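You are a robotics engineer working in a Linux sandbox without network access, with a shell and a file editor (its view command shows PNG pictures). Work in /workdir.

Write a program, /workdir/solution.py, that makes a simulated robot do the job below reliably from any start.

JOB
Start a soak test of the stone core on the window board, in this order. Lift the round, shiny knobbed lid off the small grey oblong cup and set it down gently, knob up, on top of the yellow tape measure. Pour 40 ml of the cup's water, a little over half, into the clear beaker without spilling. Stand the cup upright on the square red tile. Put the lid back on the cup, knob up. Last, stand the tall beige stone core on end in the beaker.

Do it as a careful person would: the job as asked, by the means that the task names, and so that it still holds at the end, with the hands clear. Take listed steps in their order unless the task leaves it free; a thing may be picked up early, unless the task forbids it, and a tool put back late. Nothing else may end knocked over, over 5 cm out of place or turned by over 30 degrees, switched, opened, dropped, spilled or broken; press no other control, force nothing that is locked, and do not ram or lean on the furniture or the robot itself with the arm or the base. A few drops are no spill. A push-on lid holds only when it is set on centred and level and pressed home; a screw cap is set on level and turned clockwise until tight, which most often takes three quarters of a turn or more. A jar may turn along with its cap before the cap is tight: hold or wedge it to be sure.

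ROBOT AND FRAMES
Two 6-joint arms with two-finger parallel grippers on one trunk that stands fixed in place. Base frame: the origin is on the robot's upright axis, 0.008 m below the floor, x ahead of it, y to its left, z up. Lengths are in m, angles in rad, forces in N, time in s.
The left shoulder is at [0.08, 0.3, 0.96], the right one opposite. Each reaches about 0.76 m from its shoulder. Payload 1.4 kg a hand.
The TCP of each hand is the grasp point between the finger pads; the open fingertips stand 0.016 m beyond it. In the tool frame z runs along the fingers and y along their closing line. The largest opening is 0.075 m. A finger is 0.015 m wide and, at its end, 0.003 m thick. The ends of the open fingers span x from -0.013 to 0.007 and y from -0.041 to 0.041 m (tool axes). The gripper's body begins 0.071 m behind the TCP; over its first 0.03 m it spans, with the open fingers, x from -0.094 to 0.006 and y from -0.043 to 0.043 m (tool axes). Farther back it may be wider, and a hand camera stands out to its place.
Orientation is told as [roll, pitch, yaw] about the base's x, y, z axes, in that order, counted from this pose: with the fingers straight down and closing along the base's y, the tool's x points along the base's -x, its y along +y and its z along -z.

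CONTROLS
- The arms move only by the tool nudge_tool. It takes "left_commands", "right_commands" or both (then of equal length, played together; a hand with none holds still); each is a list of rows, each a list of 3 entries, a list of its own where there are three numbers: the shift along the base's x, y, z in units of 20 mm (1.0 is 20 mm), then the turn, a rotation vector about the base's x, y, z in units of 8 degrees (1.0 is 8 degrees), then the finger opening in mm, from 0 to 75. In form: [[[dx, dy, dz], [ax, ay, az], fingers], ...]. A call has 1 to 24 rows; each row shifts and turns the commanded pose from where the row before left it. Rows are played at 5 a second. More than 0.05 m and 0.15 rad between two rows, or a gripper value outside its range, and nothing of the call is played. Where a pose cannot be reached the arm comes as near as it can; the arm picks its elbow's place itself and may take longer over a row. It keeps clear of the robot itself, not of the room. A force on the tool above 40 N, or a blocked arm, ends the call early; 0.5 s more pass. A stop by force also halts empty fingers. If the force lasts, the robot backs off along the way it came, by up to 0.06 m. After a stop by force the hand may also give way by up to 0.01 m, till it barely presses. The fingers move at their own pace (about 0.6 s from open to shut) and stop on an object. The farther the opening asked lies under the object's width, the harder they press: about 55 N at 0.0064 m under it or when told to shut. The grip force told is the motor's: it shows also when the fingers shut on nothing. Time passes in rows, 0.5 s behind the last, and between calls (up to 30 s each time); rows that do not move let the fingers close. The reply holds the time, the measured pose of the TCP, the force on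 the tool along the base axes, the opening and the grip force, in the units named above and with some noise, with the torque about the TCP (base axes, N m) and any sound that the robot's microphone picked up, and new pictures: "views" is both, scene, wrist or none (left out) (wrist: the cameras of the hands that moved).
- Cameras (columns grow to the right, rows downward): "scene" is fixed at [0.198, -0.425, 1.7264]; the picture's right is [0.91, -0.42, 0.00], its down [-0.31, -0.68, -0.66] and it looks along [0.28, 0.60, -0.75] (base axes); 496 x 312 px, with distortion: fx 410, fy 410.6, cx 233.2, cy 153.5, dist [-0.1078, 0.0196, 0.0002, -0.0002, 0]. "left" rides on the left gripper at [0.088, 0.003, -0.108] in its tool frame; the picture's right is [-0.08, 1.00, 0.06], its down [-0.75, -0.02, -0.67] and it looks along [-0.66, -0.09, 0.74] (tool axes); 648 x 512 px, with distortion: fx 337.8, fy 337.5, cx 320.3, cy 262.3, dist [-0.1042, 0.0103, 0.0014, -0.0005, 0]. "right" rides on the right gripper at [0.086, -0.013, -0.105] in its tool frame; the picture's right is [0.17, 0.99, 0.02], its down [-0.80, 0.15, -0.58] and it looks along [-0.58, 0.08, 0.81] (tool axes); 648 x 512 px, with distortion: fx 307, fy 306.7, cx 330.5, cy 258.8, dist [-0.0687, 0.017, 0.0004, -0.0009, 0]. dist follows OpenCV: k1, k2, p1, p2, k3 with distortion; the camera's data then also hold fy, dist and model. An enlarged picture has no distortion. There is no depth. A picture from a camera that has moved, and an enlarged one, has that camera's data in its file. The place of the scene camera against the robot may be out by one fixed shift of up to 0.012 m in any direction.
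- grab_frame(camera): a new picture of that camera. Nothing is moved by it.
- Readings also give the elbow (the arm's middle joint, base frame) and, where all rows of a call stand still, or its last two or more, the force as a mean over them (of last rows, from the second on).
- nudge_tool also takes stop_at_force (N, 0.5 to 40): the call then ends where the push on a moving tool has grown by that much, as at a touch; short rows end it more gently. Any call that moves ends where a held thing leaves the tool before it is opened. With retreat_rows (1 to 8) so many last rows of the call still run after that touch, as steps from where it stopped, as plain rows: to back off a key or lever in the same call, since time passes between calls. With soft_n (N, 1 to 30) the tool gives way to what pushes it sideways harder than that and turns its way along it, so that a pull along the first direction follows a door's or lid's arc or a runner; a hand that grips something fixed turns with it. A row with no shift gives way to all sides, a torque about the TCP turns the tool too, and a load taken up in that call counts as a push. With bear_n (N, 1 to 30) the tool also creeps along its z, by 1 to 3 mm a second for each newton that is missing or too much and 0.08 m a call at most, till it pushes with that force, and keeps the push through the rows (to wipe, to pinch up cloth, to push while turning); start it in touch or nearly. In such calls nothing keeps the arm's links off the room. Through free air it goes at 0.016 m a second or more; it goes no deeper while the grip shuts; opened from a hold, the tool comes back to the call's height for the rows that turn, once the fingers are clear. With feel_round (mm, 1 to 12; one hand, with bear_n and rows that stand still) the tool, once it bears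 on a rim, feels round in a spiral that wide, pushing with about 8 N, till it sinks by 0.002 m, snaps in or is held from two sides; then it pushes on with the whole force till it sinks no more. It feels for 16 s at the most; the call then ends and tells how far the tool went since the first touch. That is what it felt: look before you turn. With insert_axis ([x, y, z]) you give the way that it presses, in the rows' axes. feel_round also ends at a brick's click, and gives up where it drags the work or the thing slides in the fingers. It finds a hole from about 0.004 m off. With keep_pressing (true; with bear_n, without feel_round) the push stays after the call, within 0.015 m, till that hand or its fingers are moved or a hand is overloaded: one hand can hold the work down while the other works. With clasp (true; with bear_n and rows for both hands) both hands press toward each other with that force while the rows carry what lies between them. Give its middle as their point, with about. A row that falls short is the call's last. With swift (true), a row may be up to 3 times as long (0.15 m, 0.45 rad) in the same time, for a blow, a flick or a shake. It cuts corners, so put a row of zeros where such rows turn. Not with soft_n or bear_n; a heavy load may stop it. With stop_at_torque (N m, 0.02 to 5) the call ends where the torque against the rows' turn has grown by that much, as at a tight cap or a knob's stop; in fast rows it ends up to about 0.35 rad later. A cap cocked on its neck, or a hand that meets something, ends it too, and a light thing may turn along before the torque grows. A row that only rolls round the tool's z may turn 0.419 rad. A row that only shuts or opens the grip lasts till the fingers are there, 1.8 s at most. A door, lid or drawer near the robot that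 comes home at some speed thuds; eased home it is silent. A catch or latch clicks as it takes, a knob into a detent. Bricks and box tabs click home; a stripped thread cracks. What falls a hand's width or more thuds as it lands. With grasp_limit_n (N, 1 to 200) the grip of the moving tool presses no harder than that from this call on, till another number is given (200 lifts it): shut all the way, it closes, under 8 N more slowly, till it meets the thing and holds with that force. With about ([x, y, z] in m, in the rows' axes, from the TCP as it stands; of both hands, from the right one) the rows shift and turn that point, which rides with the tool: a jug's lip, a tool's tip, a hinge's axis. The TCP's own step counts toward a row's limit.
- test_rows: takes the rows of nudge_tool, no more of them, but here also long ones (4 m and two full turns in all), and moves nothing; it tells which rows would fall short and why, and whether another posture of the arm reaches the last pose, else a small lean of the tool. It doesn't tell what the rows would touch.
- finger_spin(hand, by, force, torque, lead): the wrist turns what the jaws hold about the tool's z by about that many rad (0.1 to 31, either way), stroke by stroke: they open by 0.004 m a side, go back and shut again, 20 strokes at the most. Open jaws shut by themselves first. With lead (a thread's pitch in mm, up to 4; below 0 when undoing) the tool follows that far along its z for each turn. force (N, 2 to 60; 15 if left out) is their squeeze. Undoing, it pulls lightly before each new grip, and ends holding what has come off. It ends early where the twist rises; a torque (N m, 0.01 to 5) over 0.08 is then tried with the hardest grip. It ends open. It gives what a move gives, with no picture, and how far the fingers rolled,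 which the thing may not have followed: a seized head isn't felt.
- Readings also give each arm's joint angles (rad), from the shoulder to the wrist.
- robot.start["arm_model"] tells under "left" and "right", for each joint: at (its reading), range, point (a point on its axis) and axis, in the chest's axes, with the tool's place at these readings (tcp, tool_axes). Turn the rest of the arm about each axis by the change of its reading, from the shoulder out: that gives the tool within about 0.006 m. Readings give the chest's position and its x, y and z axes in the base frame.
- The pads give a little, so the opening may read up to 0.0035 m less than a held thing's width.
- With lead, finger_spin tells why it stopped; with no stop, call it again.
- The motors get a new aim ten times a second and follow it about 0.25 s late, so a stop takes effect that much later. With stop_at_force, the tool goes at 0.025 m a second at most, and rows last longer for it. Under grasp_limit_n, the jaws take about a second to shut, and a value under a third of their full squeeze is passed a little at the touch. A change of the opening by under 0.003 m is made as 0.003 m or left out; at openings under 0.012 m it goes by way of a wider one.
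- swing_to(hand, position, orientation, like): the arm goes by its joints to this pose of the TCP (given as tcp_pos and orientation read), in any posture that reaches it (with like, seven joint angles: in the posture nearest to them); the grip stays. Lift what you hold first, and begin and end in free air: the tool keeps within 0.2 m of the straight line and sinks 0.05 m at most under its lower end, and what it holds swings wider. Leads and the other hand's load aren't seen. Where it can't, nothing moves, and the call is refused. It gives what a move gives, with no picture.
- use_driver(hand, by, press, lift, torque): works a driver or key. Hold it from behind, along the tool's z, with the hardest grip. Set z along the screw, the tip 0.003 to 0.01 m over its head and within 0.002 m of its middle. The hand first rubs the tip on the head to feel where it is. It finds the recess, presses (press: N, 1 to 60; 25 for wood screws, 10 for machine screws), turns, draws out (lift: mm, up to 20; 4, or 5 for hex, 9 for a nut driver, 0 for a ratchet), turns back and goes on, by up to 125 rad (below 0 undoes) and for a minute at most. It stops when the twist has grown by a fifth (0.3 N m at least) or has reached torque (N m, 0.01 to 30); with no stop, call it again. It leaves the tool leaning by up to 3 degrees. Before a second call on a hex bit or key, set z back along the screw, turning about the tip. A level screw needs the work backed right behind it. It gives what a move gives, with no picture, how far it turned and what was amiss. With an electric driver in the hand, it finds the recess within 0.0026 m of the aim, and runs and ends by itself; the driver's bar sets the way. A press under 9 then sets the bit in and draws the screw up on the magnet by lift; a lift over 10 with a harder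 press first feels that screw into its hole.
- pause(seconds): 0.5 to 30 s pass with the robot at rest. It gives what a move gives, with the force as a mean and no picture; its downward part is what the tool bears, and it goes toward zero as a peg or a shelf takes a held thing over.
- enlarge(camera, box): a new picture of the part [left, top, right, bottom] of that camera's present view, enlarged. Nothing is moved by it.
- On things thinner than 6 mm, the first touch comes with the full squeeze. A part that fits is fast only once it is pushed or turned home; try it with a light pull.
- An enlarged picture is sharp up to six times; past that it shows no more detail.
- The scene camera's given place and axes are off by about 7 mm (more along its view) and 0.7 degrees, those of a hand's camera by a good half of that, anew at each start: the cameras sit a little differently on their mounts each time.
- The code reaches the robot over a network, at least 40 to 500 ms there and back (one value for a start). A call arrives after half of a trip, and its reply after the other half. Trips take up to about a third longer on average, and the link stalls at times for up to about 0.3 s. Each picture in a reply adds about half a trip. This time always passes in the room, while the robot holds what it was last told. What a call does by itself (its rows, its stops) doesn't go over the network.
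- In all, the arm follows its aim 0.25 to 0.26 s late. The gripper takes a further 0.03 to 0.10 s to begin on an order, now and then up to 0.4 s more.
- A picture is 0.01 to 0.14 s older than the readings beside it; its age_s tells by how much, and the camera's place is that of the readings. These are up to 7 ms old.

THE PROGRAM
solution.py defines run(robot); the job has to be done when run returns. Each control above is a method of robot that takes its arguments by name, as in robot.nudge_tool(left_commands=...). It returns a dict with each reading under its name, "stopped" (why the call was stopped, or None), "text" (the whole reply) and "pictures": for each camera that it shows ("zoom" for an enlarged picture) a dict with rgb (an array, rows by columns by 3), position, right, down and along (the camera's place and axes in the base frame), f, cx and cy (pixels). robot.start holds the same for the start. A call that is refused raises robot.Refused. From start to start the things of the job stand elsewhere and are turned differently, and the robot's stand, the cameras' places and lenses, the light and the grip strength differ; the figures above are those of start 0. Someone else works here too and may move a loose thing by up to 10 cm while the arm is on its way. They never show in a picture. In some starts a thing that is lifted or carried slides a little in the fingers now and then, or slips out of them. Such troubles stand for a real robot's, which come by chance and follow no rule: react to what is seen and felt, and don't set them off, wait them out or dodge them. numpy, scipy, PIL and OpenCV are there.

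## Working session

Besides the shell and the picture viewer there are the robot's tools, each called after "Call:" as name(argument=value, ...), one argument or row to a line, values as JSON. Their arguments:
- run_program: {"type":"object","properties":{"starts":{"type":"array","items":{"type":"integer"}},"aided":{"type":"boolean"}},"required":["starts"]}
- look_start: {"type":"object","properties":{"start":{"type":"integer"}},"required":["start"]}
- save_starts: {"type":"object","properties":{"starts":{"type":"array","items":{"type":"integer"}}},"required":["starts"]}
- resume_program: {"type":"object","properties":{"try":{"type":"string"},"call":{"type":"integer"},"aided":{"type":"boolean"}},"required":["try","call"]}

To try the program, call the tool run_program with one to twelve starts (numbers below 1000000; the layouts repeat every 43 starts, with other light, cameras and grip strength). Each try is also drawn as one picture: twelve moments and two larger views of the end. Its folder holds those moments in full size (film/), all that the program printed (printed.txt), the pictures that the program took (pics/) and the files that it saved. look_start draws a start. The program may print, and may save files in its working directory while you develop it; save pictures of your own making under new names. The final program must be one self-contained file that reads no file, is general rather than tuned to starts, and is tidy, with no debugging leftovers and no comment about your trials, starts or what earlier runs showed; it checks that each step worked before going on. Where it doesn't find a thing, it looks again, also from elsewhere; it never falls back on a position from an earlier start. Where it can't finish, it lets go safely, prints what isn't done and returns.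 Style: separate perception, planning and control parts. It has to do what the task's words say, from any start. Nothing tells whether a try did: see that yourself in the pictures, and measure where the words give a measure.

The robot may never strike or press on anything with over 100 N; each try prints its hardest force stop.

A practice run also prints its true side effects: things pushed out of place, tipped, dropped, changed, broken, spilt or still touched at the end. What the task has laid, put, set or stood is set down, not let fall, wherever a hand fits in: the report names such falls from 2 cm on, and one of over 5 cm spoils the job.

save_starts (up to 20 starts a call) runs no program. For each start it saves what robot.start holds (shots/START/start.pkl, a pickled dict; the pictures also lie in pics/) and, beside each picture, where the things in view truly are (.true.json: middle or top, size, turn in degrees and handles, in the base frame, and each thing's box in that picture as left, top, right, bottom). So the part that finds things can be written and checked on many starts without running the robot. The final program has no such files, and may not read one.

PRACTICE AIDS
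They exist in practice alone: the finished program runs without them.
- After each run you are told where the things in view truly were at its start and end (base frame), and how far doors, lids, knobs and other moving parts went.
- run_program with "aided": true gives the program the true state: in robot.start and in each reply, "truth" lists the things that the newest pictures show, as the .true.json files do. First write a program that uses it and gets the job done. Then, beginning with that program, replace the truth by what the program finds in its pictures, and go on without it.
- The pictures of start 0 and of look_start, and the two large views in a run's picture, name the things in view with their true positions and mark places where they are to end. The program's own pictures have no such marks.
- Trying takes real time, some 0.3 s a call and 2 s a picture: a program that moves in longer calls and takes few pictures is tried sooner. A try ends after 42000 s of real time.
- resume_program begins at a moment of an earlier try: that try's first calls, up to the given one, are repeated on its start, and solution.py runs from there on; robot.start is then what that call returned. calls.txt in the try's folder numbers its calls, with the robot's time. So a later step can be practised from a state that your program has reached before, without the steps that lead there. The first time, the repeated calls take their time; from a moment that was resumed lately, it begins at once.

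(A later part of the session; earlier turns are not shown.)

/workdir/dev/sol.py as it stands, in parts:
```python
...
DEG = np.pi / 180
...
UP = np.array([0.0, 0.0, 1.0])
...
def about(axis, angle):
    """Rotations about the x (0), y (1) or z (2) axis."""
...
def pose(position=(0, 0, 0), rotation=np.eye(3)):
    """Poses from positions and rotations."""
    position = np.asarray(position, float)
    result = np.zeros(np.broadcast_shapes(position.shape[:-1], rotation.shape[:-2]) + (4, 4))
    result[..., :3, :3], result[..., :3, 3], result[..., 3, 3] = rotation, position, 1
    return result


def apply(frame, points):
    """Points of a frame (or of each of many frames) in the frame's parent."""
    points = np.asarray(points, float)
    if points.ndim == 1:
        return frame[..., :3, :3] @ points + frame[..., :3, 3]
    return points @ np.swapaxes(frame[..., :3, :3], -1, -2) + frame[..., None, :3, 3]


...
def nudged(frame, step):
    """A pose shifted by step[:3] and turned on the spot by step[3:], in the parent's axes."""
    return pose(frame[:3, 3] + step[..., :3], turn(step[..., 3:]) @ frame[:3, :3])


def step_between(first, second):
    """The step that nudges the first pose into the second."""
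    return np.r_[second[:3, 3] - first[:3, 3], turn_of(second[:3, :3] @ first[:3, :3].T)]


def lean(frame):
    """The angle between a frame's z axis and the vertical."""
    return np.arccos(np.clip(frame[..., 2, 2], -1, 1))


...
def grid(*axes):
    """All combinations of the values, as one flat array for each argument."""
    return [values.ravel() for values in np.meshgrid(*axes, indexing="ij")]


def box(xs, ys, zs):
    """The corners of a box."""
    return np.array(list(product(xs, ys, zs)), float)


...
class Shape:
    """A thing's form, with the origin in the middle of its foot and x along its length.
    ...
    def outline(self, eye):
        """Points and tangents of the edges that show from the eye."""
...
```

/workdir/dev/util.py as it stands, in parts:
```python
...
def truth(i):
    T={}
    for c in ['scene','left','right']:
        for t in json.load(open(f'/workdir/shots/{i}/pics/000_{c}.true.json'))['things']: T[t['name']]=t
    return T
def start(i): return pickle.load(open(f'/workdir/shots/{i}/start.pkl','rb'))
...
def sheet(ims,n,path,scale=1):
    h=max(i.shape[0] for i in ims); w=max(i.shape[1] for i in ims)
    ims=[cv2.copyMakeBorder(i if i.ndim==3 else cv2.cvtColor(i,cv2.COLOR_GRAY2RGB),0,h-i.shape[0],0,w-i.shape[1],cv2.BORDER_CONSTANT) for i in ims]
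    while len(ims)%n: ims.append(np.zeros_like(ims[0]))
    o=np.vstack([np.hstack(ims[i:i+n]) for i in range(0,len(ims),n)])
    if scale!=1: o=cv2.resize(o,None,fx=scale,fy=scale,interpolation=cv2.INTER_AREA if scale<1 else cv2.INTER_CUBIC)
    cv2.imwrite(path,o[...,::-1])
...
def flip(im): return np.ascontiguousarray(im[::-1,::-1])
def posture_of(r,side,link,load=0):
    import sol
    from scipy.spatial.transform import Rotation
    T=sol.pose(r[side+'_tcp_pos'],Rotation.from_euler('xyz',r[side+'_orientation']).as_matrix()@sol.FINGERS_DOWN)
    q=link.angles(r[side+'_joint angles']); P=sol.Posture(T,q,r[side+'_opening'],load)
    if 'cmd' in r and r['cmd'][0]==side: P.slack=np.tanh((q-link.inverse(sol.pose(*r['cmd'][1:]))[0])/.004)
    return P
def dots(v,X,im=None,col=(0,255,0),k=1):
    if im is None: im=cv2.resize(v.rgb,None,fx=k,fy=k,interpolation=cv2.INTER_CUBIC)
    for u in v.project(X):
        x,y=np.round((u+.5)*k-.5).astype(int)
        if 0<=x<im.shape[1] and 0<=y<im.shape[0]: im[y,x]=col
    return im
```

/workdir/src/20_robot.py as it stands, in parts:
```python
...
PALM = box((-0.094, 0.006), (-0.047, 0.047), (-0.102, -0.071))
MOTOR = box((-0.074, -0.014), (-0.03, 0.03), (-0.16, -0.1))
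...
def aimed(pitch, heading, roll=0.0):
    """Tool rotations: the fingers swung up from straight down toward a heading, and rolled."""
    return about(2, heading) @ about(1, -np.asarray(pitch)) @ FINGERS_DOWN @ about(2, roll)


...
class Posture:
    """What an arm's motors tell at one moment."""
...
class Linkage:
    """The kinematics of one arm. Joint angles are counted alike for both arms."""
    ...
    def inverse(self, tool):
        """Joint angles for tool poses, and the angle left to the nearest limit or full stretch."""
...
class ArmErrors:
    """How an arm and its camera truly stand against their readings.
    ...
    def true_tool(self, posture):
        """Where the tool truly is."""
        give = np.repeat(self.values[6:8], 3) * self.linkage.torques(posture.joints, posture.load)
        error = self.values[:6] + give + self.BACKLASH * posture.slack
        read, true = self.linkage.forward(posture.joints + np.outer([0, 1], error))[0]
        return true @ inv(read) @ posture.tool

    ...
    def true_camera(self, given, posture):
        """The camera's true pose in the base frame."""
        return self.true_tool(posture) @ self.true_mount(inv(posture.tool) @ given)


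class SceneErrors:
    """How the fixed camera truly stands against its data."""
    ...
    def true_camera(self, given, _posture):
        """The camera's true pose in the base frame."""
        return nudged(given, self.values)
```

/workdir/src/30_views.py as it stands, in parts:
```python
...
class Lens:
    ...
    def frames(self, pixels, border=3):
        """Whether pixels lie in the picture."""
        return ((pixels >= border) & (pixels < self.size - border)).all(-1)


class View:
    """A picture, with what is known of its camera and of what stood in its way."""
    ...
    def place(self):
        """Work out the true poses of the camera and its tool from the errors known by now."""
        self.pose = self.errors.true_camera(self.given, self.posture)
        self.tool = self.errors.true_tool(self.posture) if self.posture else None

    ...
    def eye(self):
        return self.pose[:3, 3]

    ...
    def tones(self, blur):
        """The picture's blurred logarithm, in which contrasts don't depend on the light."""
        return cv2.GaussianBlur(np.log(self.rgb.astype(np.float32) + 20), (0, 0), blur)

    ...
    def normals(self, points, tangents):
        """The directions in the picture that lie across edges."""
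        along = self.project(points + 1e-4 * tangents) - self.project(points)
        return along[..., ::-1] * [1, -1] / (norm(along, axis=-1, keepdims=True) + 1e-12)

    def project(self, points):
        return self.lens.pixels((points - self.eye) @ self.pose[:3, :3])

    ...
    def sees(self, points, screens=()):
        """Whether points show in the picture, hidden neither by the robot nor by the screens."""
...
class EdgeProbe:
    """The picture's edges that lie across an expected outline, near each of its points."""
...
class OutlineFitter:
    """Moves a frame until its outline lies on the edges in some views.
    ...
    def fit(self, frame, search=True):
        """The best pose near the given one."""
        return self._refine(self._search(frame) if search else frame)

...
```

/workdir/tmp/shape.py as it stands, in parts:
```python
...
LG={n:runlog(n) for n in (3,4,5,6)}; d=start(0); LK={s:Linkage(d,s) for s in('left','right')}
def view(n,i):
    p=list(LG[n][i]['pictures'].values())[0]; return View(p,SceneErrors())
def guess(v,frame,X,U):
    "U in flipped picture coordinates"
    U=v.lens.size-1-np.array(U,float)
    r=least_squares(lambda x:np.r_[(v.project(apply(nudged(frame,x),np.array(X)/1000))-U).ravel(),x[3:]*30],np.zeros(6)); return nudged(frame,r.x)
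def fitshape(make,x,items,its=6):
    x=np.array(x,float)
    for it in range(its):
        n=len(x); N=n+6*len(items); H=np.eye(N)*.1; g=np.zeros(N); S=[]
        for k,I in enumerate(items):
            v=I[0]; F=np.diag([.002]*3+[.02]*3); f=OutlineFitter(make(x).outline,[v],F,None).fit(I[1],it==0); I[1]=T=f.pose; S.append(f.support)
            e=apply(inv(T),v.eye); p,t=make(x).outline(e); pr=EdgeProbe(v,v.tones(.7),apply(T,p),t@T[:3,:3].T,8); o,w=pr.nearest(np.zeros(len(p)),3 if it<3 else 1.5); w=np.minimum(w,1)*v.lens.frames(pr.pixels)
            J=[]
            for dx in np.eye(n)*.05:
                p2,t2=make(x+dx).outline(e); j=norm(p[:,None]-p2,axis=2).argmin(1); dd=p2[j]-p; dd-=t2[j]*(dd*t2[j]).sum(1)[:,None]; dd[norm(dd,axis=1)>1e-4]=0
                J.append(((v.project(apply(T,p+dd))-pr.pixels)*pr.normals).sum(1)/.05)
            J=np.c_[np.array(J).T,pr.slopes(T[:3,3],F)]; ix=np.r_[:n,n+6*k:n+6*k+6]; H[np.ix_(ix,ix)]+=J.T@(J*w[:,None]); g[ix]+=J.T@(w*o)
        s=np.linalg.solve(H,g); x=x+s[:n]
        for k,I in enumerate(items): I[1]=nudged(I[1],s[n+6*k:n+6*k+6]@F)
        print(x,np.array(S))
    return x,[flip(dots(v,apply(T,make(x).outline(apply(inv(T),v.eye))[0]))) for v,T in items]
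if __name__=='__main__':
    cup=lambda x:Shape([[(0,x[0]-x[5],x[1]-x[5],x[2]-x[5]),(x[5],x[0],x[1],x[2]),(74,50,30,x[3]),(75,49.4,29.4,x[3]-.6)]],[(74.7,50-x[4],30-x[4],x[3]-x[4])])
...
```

View /workdir/tmp/a.png

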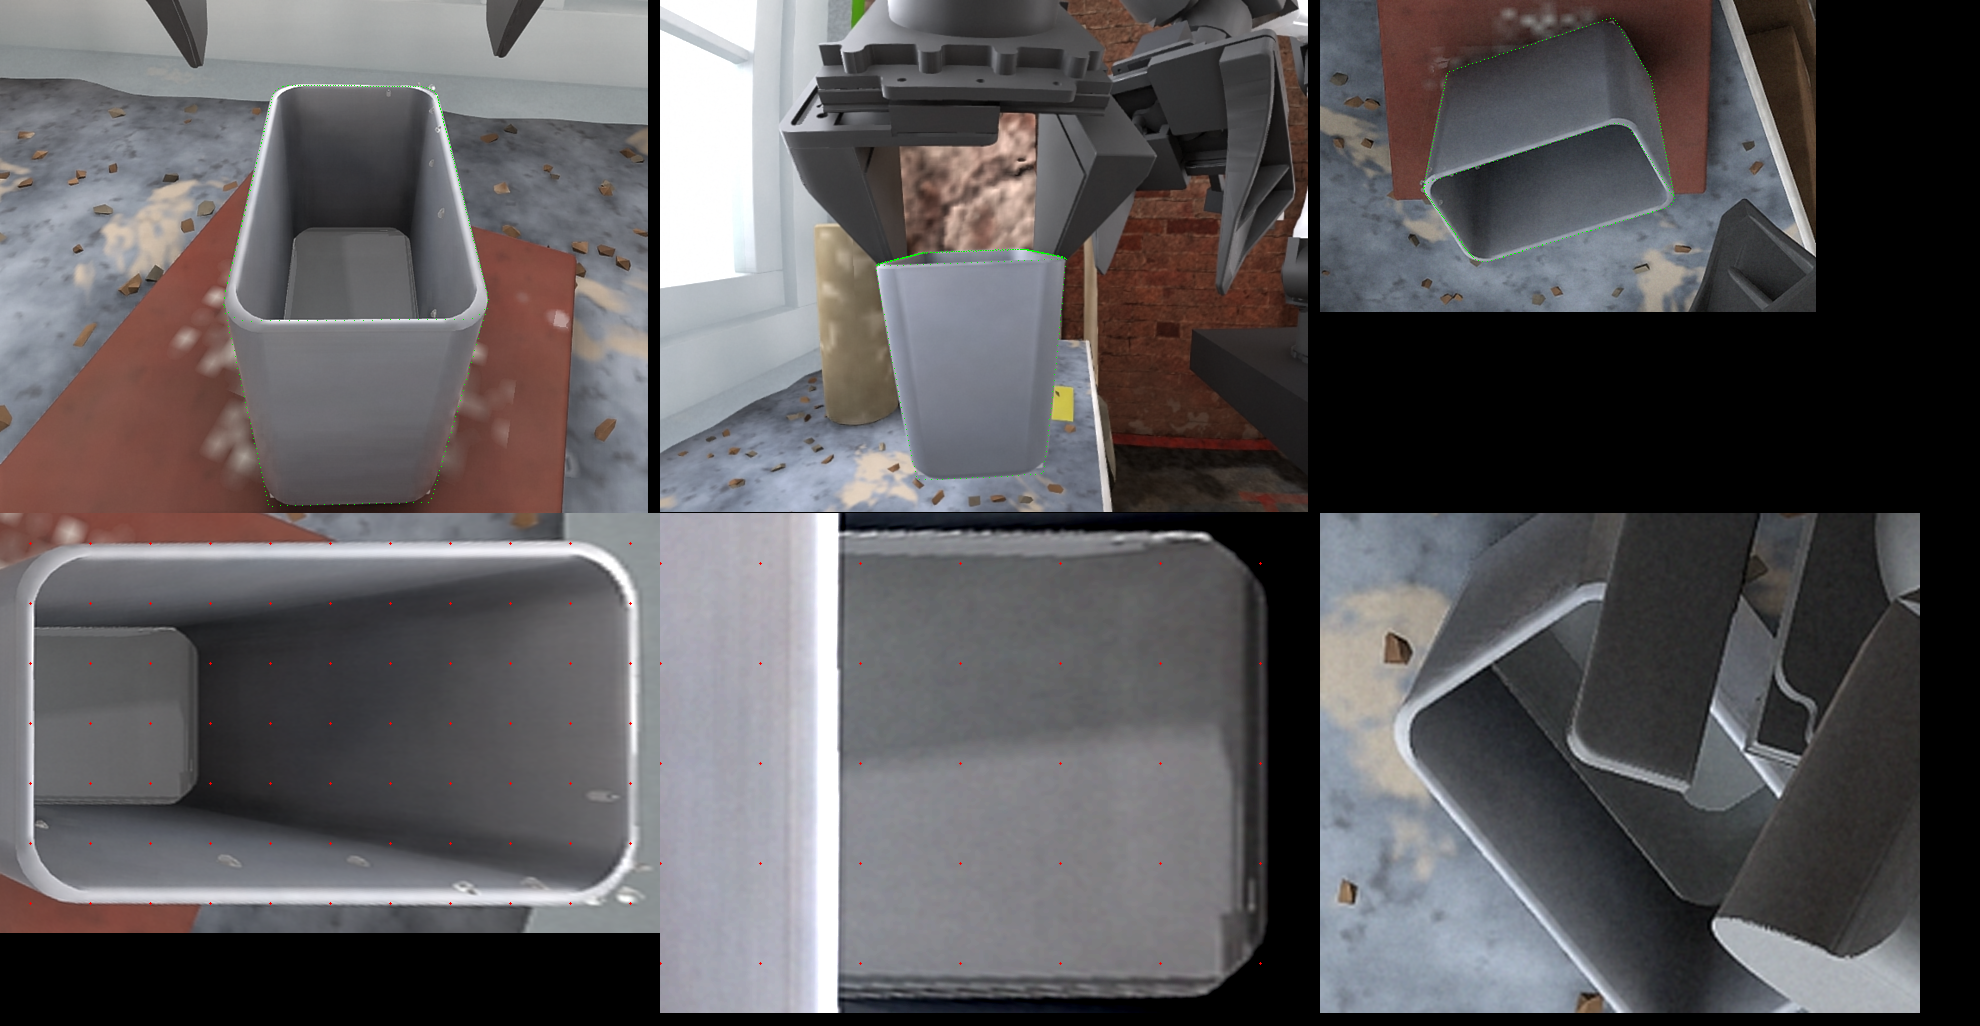

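```bash
cd /workdir && python3 - <<'E'
p='tmp/shape.py'; s=open(p).read()
a=s.index('def fitshape'); b=s.index("if __name__")
s=s[:a]+'''def small(n,i,k):
    p=dict(list(LG[n][i]['pictures'].values())[0]); p['rgb']=cv2.resize(p['rgb'],None,fx=1/k,fy=1/k,interpolation=cv2.INTER_AREA)
    for q in('f','fy','cx','cy'):
        if q in p: p[q]=p[q]/k
    return View(p,SceneErrors())
from scipy.spatial import cKDTree
def fitshape(make,x,items,its=6,width=2,tilt=None):
    x=np.array(x,float); n=len(x)
    for it in range(its):
        E=[]
        for v,T in items:
            p,t=make(x).outline(apply(inv(T),v.eye)); pr=EdgeProbe(v,v.tones(.7),apply(T,p),t@T[:3,:3].T,8)
            w=pr.weights*np.exp(-.5*(pr.offsets/width)**2); j=w.argmax(1); i=np.arange(len(j)); ok=(w[i,j]>.15)&v.lens.frames(pr.pixels)
            E.append((pr.pixels+pr.offsets[i,j][:,None]*pr.normals)[ok])
        def res(y):
            r=[y[:n]*.3]
            for k,(v,T) in enumerate(items):
                T=nudged(T,y[n+6*k:n+6*k+6]*[1e-3,1e-3,1e-3,.01,.01,.01]); p,t=make(x+y[:n]).outline(apply(inv(T),v.eye)); P=apply(T,p); u=v.project(P); N=v.normals(P,t@T[:3,:3].T)
                j=cKDTree(u).query(E[k])[1]; r.append(((E[k]-u[j])*N[j]).sum(1))
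                if tilt and tilt[k]: r.append(T[:2,2]/tilt[k])
            return np.concatenate(r)
        y=np.zeros(n+6*len(items))
        for _ in range(2):
            r=res(y); J=np.array([np.clip((res(y+d)-res(y-d))/.02,-8,8) for d in np.eye(len(y))*.01]).T; w=1/(1+(r/.5)**2); w[(abs(J)>=8).any(1)]=0
            y-=np.linalg.solve(J.T@(J*w[:,None])+.01*np.eye(len(y)),J.T@(w*r))
        x=x+y[:n]
        for k,I in enumerate(items): I[1]=nudged(I[1],y[n+6*k:n+6*k+6]*[1e-3,1e-3,1e-3,.01,.01,.01])
        print(x,np.median(abs(r)),[len(e) for e in E],np.array([lean(T)/DEG for v,T in items]))
    return x,[flip(dots(v,apply(T,make(x).outline(apply(inv(T),v.eye))[0]))) for v,T in items]
'''
open(p,'w').write(s)
E
cat > tmp/shape2.py <<'E'
import sys; sys.path.insert(0,'/workdir/tmp')
from shape import *
cup=lambda x:Shape([[(0,x[0]-1,x[1]-1,x[2]-1),(1.2,x[0],x[1],x[2]),(74,50,30,x[3]),(75,49.4,29.4,x[3]-.6)]],[(74.7,50-x[4],30-x[4],x[3]-x[4])])
it=[]
v=view(6,15); it.append([v,pickle.load(open('tmp/T615.pkl','rb'))])
v=view(4,24); it.append([v,guess(v,pose([.442,-.056,.95],about(2,-80*DEG)),[[-47,27,75],[-47,-27,75],[-41,21,0],[-41,-21,0]],[[220,268],[400,261],[255,476],[384,472]])])
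v=small(4,4,2); it.append([v,guess(v,pose([.442,-.056,.873],about(2,-80*DEG)),[[-48,-28,75],[48,-28,75],[48,28,75],[-41,-21,0]],np.array([[172,243],[425,357],[521,325],[165,452]])/2)])
v=view(6,9); it.append([v,OutlineFitter(cup([43,23,8,9,2]).outline,[v],np.diag([.01,.01,.003,.01,.01,.1]),None).fit(pose([.505,.3,.893])).pose])
x=[43.5,23.5,6,9,2]
for I in it:
    for i in range(3): I[1]=OutlineFitter(cup(x).outline,[I[0]],np.diag([.001]*3+[.01]*3),None).fit(I[1],i==0).pose
x,ims=fitshape(cup,x,it,8,3)
it[2][0]=view(4,4)
x,ims=fitshape(cup,x,it,5,1.5)
pickle.dump(it[0][1],open('tmp/T615.pkl','wb'))
def crop(v,T):
    P=apply(T,cup(x).outline(apply(inv(T),v.eye))[0]); u=v.project(P); a=np.maximum(u.min(0)-10,0).astype(int); b=(u.max(0)+10).astype(int); k=int(900/max(b-a))
    return flip(dots(v,P,k=k)[a[1]*k:b[1]*k,a[0]*k:b[0]*k])
sheet([crop(*I) for I in it],2,'tmp/a.png')
E
python3 tmp/shape2.py
```

```text
[43.22 23.14  5.13  9.42  2.44] 0.4447435596981776 [361, 361, 238, 358] [2.59 3.03 4.36 2.66]
[43.03 22.93  4.6   9.8   2.63] 0.3406586929197802 [361, 355, 239, 357] [2.52 2.98 4.15 2.86]
[42.85 22.74  4.08  9.98  2.68] 0.30297370365988463 [356, 356, 238, 355] [2.55 3.05 4.13 2.82]
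[42.72 22.63  3.76 10.16  2.71] 0.25483748977750403 [356, 355, 237, 354] [2.59 3.04 4.16 2.82]
[42.62 22.53  3.48 10.24  2.72] 0.23685448541557483 [353, 354, 235, 354] [2.64 3.02 4.09 2.77]
[42.54 22.45  3.34 10.31  2.73] 0.24585375747435625 [352, 352, 236, 355] [2.68 3.01 4.12 2.74]
[42.41 22.33  2.96 10.41  2.74] 0.2366689180235213 [353, 350, 235, 355] [2.73 3.01 4.13 2.68]
[42.33 22.21  2.64 10.48  2.74] 0.23251409332104359 [352, 353, 237, 354] [2.8  3.01 4.14 2.63]
[42.26 22.13  2.41 10.48  2.74] 0.25818317017307335 [349, 346, 222, 345] [2.83 2.98 4.33 2.58]
[42.24 22.09  2.35 10.42  2.74] 0.24530087337858186 [348, 345, 222, 345] [2.84 2.97 4.47 2.55]
[42.21 22.03  2.21 10.41  2.74] 0.23941471678989754 [346, 345, 220, 341] [2.85 2.96 4.59 2.52]
[42.23 22.04  2.19 10.4   2.74] 0.22351237011595346 [348, 344, 222, 344] [2.85 2.95 4.68 2.52]
[42.2  21.97  1.99 10.45  2.74] 0.2180319220966036 [348, 344, 221, 343] [2.86 2.94 4.71 2.5 ]
```

View /workdir/tmp/a.png

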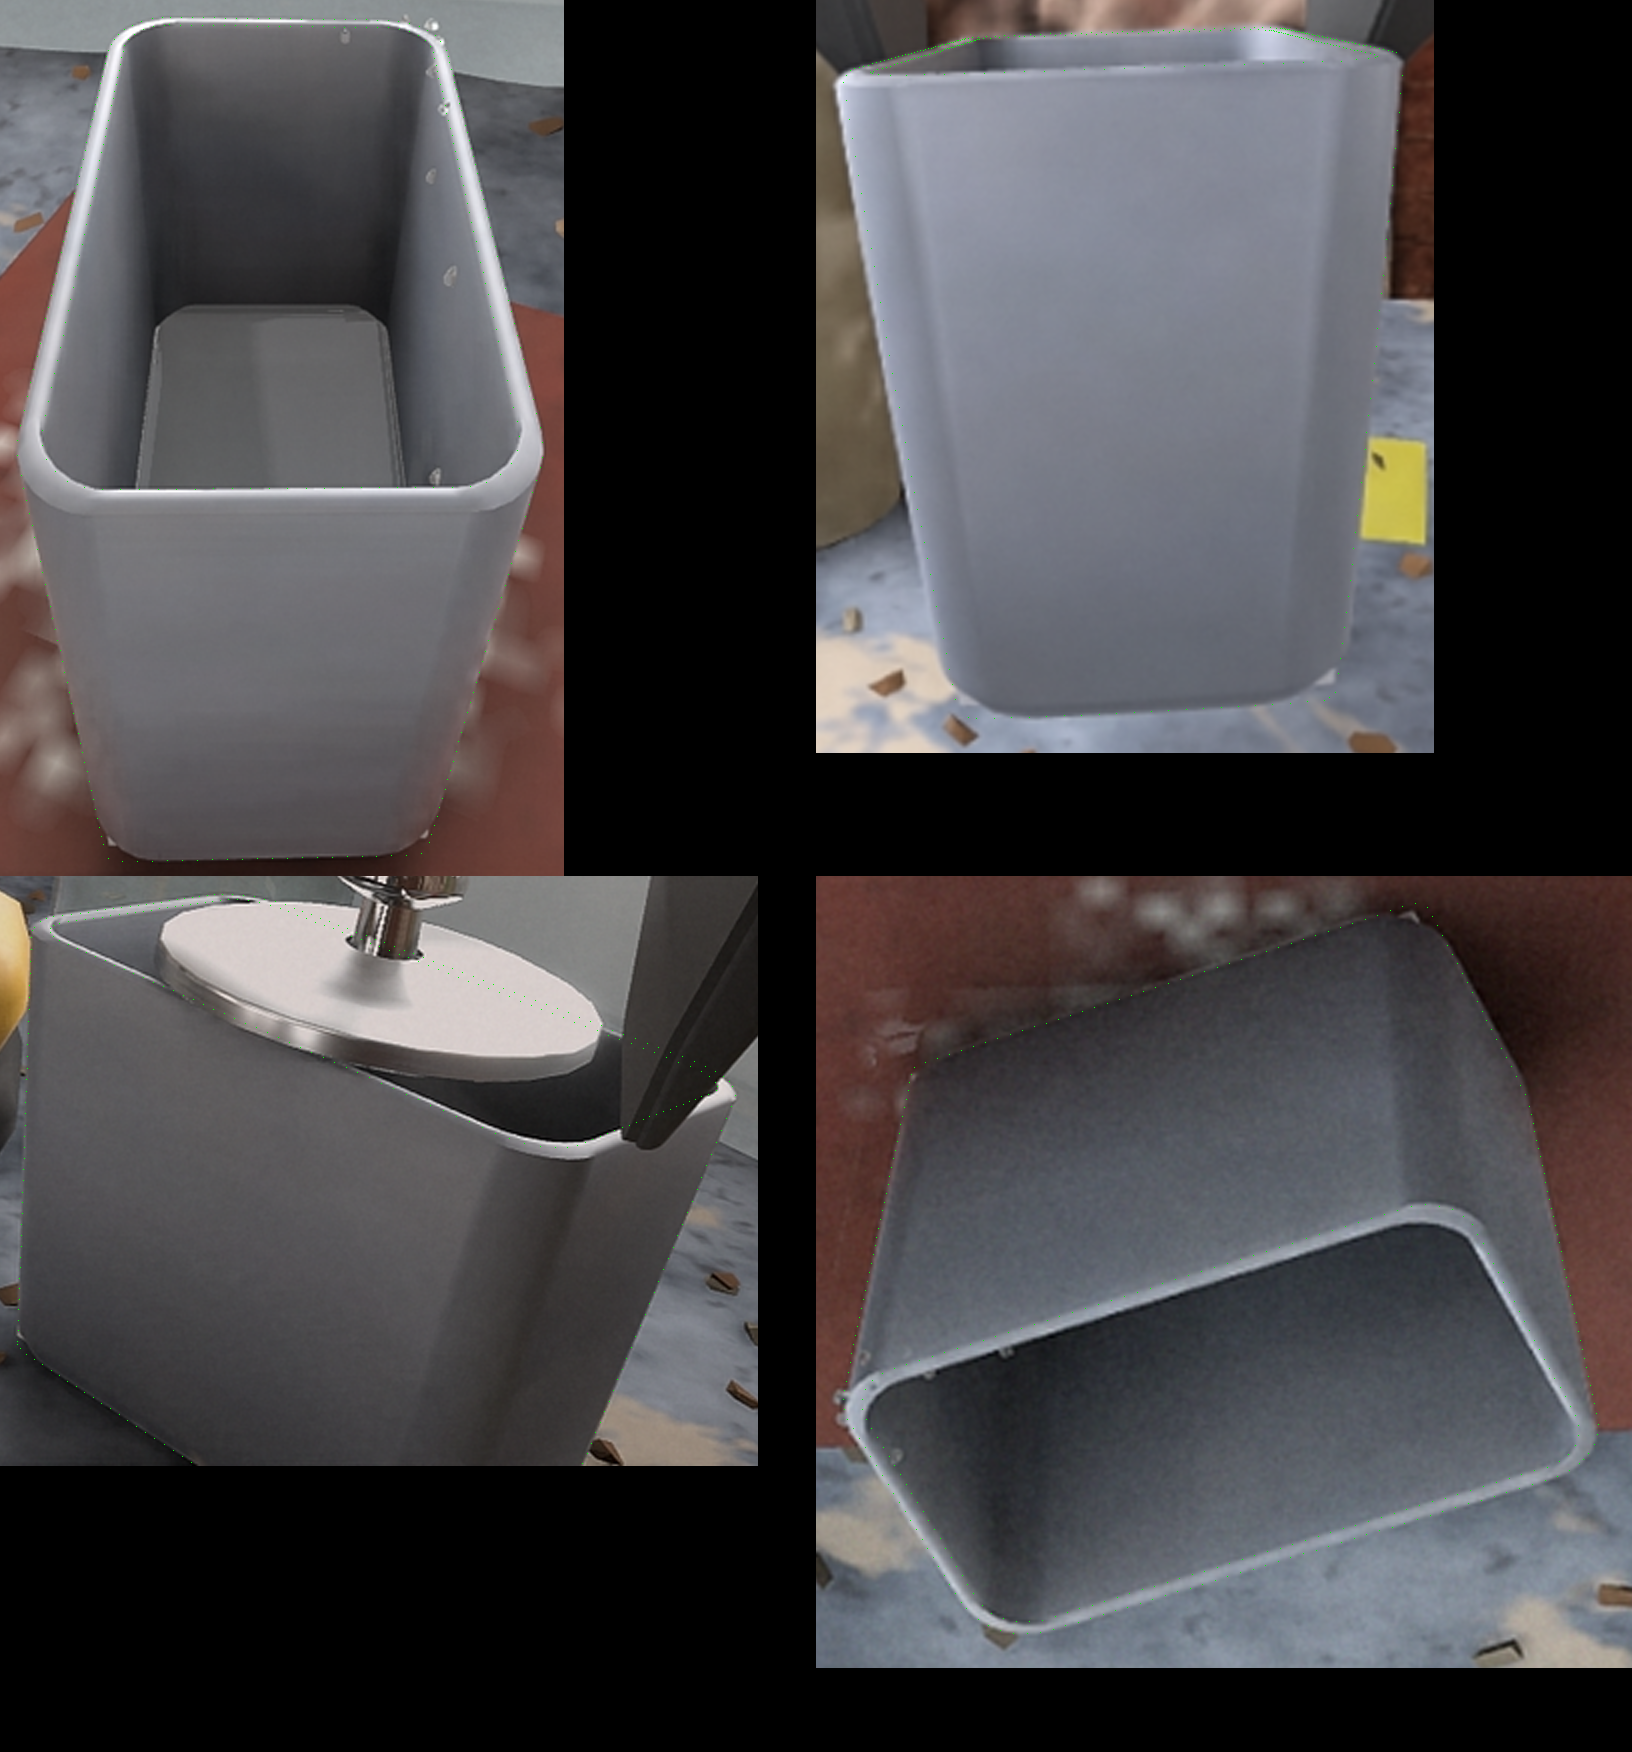

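```bash
cd /workdir && python3 - <<'E'
p='tmp/shape2.py'; s=open(p).read()
import re
s=re.sub(r'cup=lambda x:.*\n','cup=lambda x:Shape([[(0,x[0]-x[2],x[1]-x[2],x[5]-x[2]),(.3*x[2],x[0]-.3*x[2],x[1]-.3*x[2],x[5]-.3*x[2]),(x[2],x[0],x[1],x[5]),(x[6]-1.2,50,x[7],x[3]),(x[6]-.3,49.6,x[7]-.4,x[3]-.4),(x[6],48.8,x[7]-1.2,x[3]-1.2)]],[(x[6]-.3,50-x[4],x[7]-x[4],x[3]-x[4])])\n',s)
s=s.replace('[43,23,8,9,2]','[43,23,3,10,2.3,9,75,30]').replace('[43.5,23.5,6,9,2]','[43,23,3,10,2.3,9,75,30]').replace("it,8,3)","it,10,3,[0,0,0,.002])").replace("it,5,1.5)","it,8,1.5,[0,0,0,.002])")
s=s.replace("flip(dots(v,P,k=k)[","flip(fat(v,P,k)[")
open(p,'w').write(s)
open('dev/util.py','a').write('''def fat(v,X,k=1,im=None,col=(0,255,0)):
    if im is None: im=cv2.resize(v.rgb,None,fx=k,fy=k,interpolation=cv2.INTER_CUBIC)
    for u in v.project(X): cv2.circle(im,tuple(np.round(((u+.5)*k-.5)*16).astype(int).tolist()),12,col,-1,cv2.LINE_AA,4)
    return im
''')
E
python3 tmp/shape2.py | tail -9
```

```text
[43.65 24.17  4.48 10.92  2.76  9.81 73.84 29.81] 0.26340773969977854 [356, 354, 236, 350] [3.01 3.03 4.57 2.68]
[43.71 24.2   4.45 10.94  2.77  9.8  73.89 29.84] 0.26312578758645366 [353, 351, 216, 349] [2.95 3.02 4.48 2.72]
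[43.78 24.22  4.53 10.94  2.77  9.82 73.96 29.85] 0.2573340785525908 [353, 351, 214, 348] [2.92 3.04 4.39 2.72]
[43.83 24.23  4.57 10.97  2.77  9.84 73.97 29.87] 0.254368973907519 [353, 349, 208, 347] [2.9  3.04 4.36 2.71]
[43.93 24.26  4.64 10.94  2.78  9.82 74.08 29.9 ] 0.253227007021923 [353, 349, 211, 347] [2.85 3.04 4.34 2.72]
[44.11 24.29  4.98 10.95  2.79  9.82 74.3  29.95] 0.23851642590044583 [353, 349, 211, 346] [2.79 3.06 4.37 2.71]
[44.2  24.31  5.11 10.99  2.79  9.76 74.45 29.98] 0.22880076437093191 [352, 351, 206, 348] [2.76 3.08 4.36 2.71]
[44.19 24.28  5.05 10.98  2.79  9.62 74.49 30.  ] 0.22600335148938722 [353, 348, 209, 347] [2.73 3.09 4.37 2.71]
[44.19 24.27  4.95 10.92  2.8   9.57 74.5  30.02] 0.22280498565213064 [352, 350, 205, 348] [2.72 3.09 4.38 2.73]
```

View /workdir/tmp/a.png

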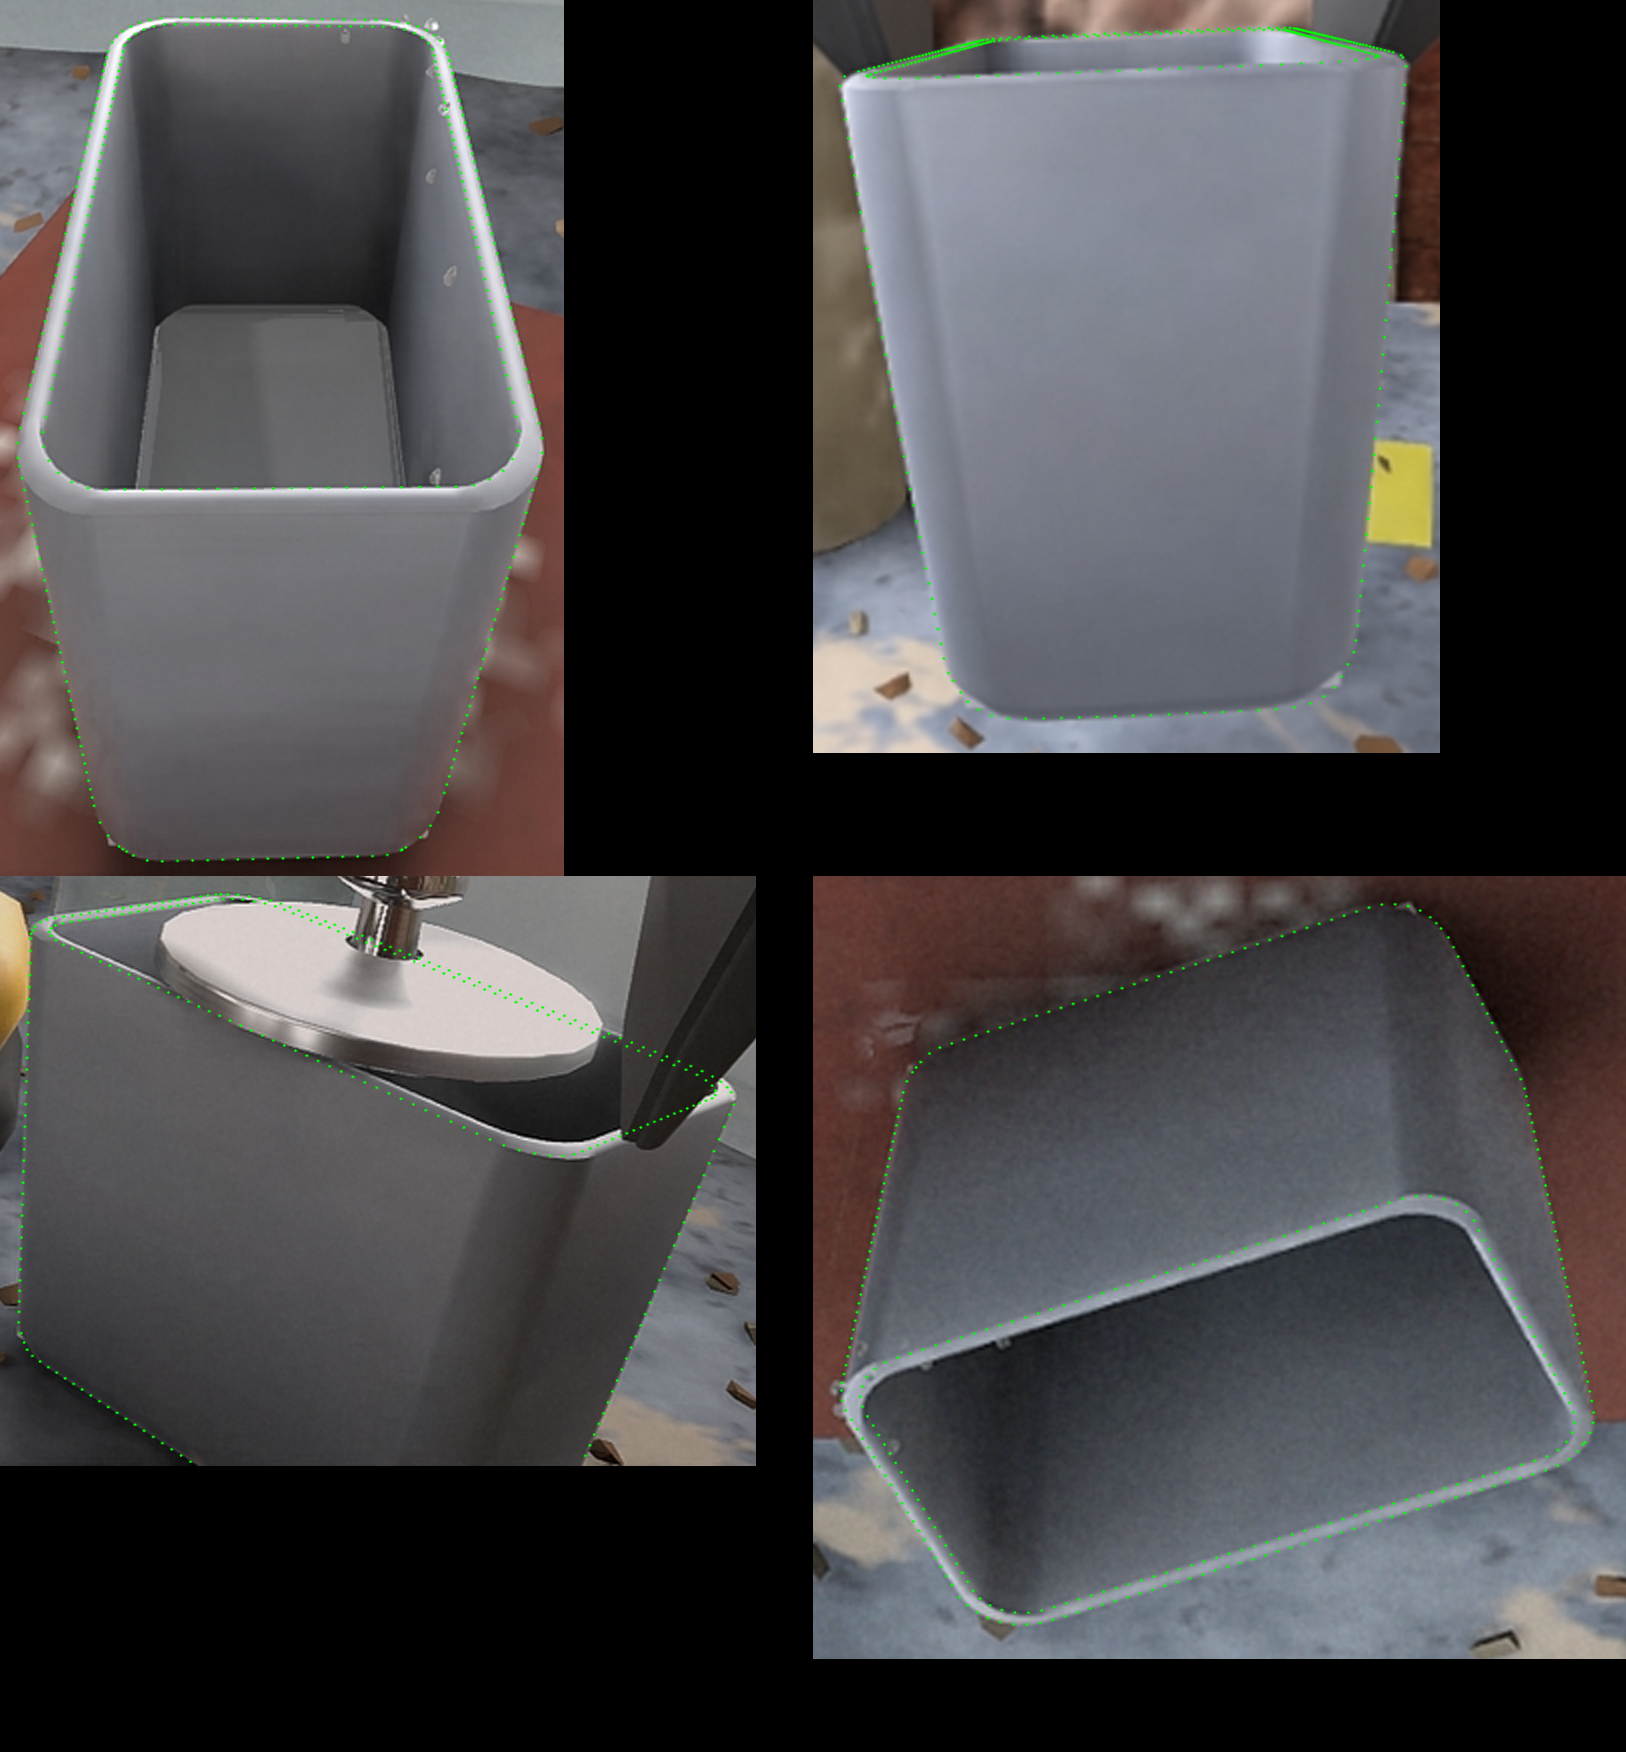

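```bash
cd /workdir
cat > tmp/opt.py <<'E'
import sys; sys.path.insert(0,'/workdir/dev')
from util import *; from sol import *
np.set_printoptions(precision=2,suppress=True,linewidth=200)
d=start(0); L=Linkage(d,'left'); P0=posture_of(d,'left',L); E=ArmErrors(L); v0=View(d['pictures']['left'],E,P0); M=inv(P0.tool)@v0.given
las=np.array([truth(i)['laser level']['centre'] for i in range(33) if 'laser level' in truth(i)]); print(las[np.argsort(las[:,1])[:6]], las[:,0].min())
rs=np.random.default_rng(1)
def mk(c):
    T=pose(c[:3],aimed(*(c[3:]*DEG))); q,sp=L.inverse(T); return T,q,sp
def jac(T,q,cam=True):
    f=lambda:(E.true_camera(T@M,Posture(T,q)) if cam else E.true_tool(Posture(T,q))); a=f(); J=[]
    for e in np.diag(E.SPREAD)*1e-3: E.values+=e; J.append(step_between(a,f())*1e3); E.values-=e
    J+=[np.eye(6)[i] for i in range(3)]+[np.r_[np.cross(UP,a[:3,3]),UP]]
    return np.array(J).T
G=np.c_[tuple(grid(np.arange(.32,.76,.03),np.arange(-.18,.54,.03),[.865,.96]))]; G=G[(G[:,1]<.35)|(G[:,2]<.9)]
B=[np.c_[tuple(grid(np.arange(a,a+.22,.03),np.arange(-.2,.45,.03),[.865]))] for a in(.3,.5)]
C=[]
while len(C)<900:
    c=np.r_[rs.integers(24,41)/100,rs.integers(0,31)/100,rs.integers(107,119)/100,rs.integers(0,9)*5,rs.integers(-14,10)*5,rs.integers(-8,9)*10]
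    T,q,sp=mk(c)
    if sp<.15: continue
    W=apply(T,np.vstack([PALM,MOTOR,M[:3,3]+box(*[(-.02,.02)]*3)]))
    if W[:,1].max()>.355 or W[:,0].max()>.43 or W[:,1].min()<-.06: continue
    v=copy(v0); v.given=T@M; v.posture=Posture(T,q); v.place(); J=jac(T,q); H=[]; n=[]
    for b in B:
        X=b[v.sees(b)]; X=X[(v.eye[2]-.865)/norm(X-v.eye,axis=1)>.45]; n.append(len(X)); u=v.project(X); p=v.pose; A=[]
        for e in np.eye(6)*1e-6: v.pose=nudged(p,e); A.append((v.project(X)-u).ravel()/1e-6)
        v.pose=p; A=np.array(A); S=inv(A@A.T/.5**2+np.eye(6))+np.diag([.0005]*3+[.0015]*3)**2; H.append(J.T@inv(S)@J)
    if min(n)<45: continue
    C.append((c,np.array(H),v.sees(G),q))
Wk=[]
while len(Wk)<60:
    c=np.r_[rs.uniform(.4,.7),rs.uniform(-.15,.45),.96,rs.uniform(20,65),rs.uniform(-90,50),0]; T,q,sp=mk(c)
    if sp>.05: Wk.append(jac(T,q,False)*np.array([1,1,1,.15,.15,.05])[:,None])
Wk=np.vstack(Wk); WW=Wk.T@Wk/60
def cost(S,show=False):
    e=[np.sqrt(np.trace(inv(h+np.eye(18))@WW))*1000 for h in sum(C[i][1] for i in S)]; cov=sum(C[i][2].astype(int) for i in S)
    if show: print(e,np.bincount(cov))
    return sum(e)+6*(np.maximum(4-cov,0)**2).mean()
S=list(range(8))
for it in range(4):
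    for k in range(8): S[k]=min(range(len(C)),key=lambda i:cost(S[:k]+[i]+S[k+1:])+9*(i in S[:k]+S[k+1:]))
    cost(S,True)
from itertools import permutations
S=min(permutations(S),key=lambda p:sum(abs(C[a][3]-C[b][3]).max() for a,b in zip(p,p[1:]))+abs(C[p[0]][3]-P0.joints).max())
for i in S: print(C[i][0].tolist(),C[i][3])
E
time python3 tmp/opt.py
```

```text
[[0.63 0.55 0.99]
 [0.5  0.56 0.98]
 [0.62 0.56 0.98]
 [0.65 0.57 0.98]
 [0.58 0.57 0.99]
 [0.68 0.59 0.99]] 0.381
[np.float64(1.148905113831018), np.float64(1.2027091523483895)] [  0   0   0  13 119 212 193  91   2]
[np.float64(1.1205863887598064), np.float64(1.1768705430740425)] [  0   0   0  12 104 159 231 124]
[np.float64(1.1205863887598064), np.float64(1.1768705430740425)] [  0   0   0  12 104 159 231 124]
[np.float64(1.1205863887598064), np.float64(1.1768705430740425)] [  0   0   0  12 104 159 231 124]
[0.34, 0.18, 1.07, 30.0, -65.0, -60.0] [-0.16  0.02  1.5   1.31  0.43 -0.14]
[0.24, 0.25, 1.13, 40.0, -20.0, -40.0] [ 0.04 -0.59  1.72  1.35  0.25 -0.39]
[0.24, 0.23, 1.08, 35.0, -5.0, -20.0] [-0.39 -0.61  1.9   1.26 -0.17 -0.6 ]
[0.37, 0.05, 1.07, 40.0, -20.0, -80.0] [-0.65 -0.1   1.76  0.8  -0.19 -1.63]
[0.39, 0.18, 1.07, 40.0, 25.0, -40.0] [-0.48 -0.08  1.64  1.11 -0.54 -1.49]
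[0.32, 0.08, 1.07, 40.0, 15.0, 50.0] [-0.97  0.19  1.35  1.33 -0.65 -0.27]
[0.25, 0.25, 1.07, 35.0, 15.0, 40.0] [-0.62 -0.47  1.88  1.31 -0.46 -0.09]
[0.4, 0.09, 1.07, 40.0, -45.0, 70.0] [-0.61 -0.07  1.72  0.8   0.11  1.35]
real	0m10.811s
user	0m10.944s
sys	0m0.052s
```

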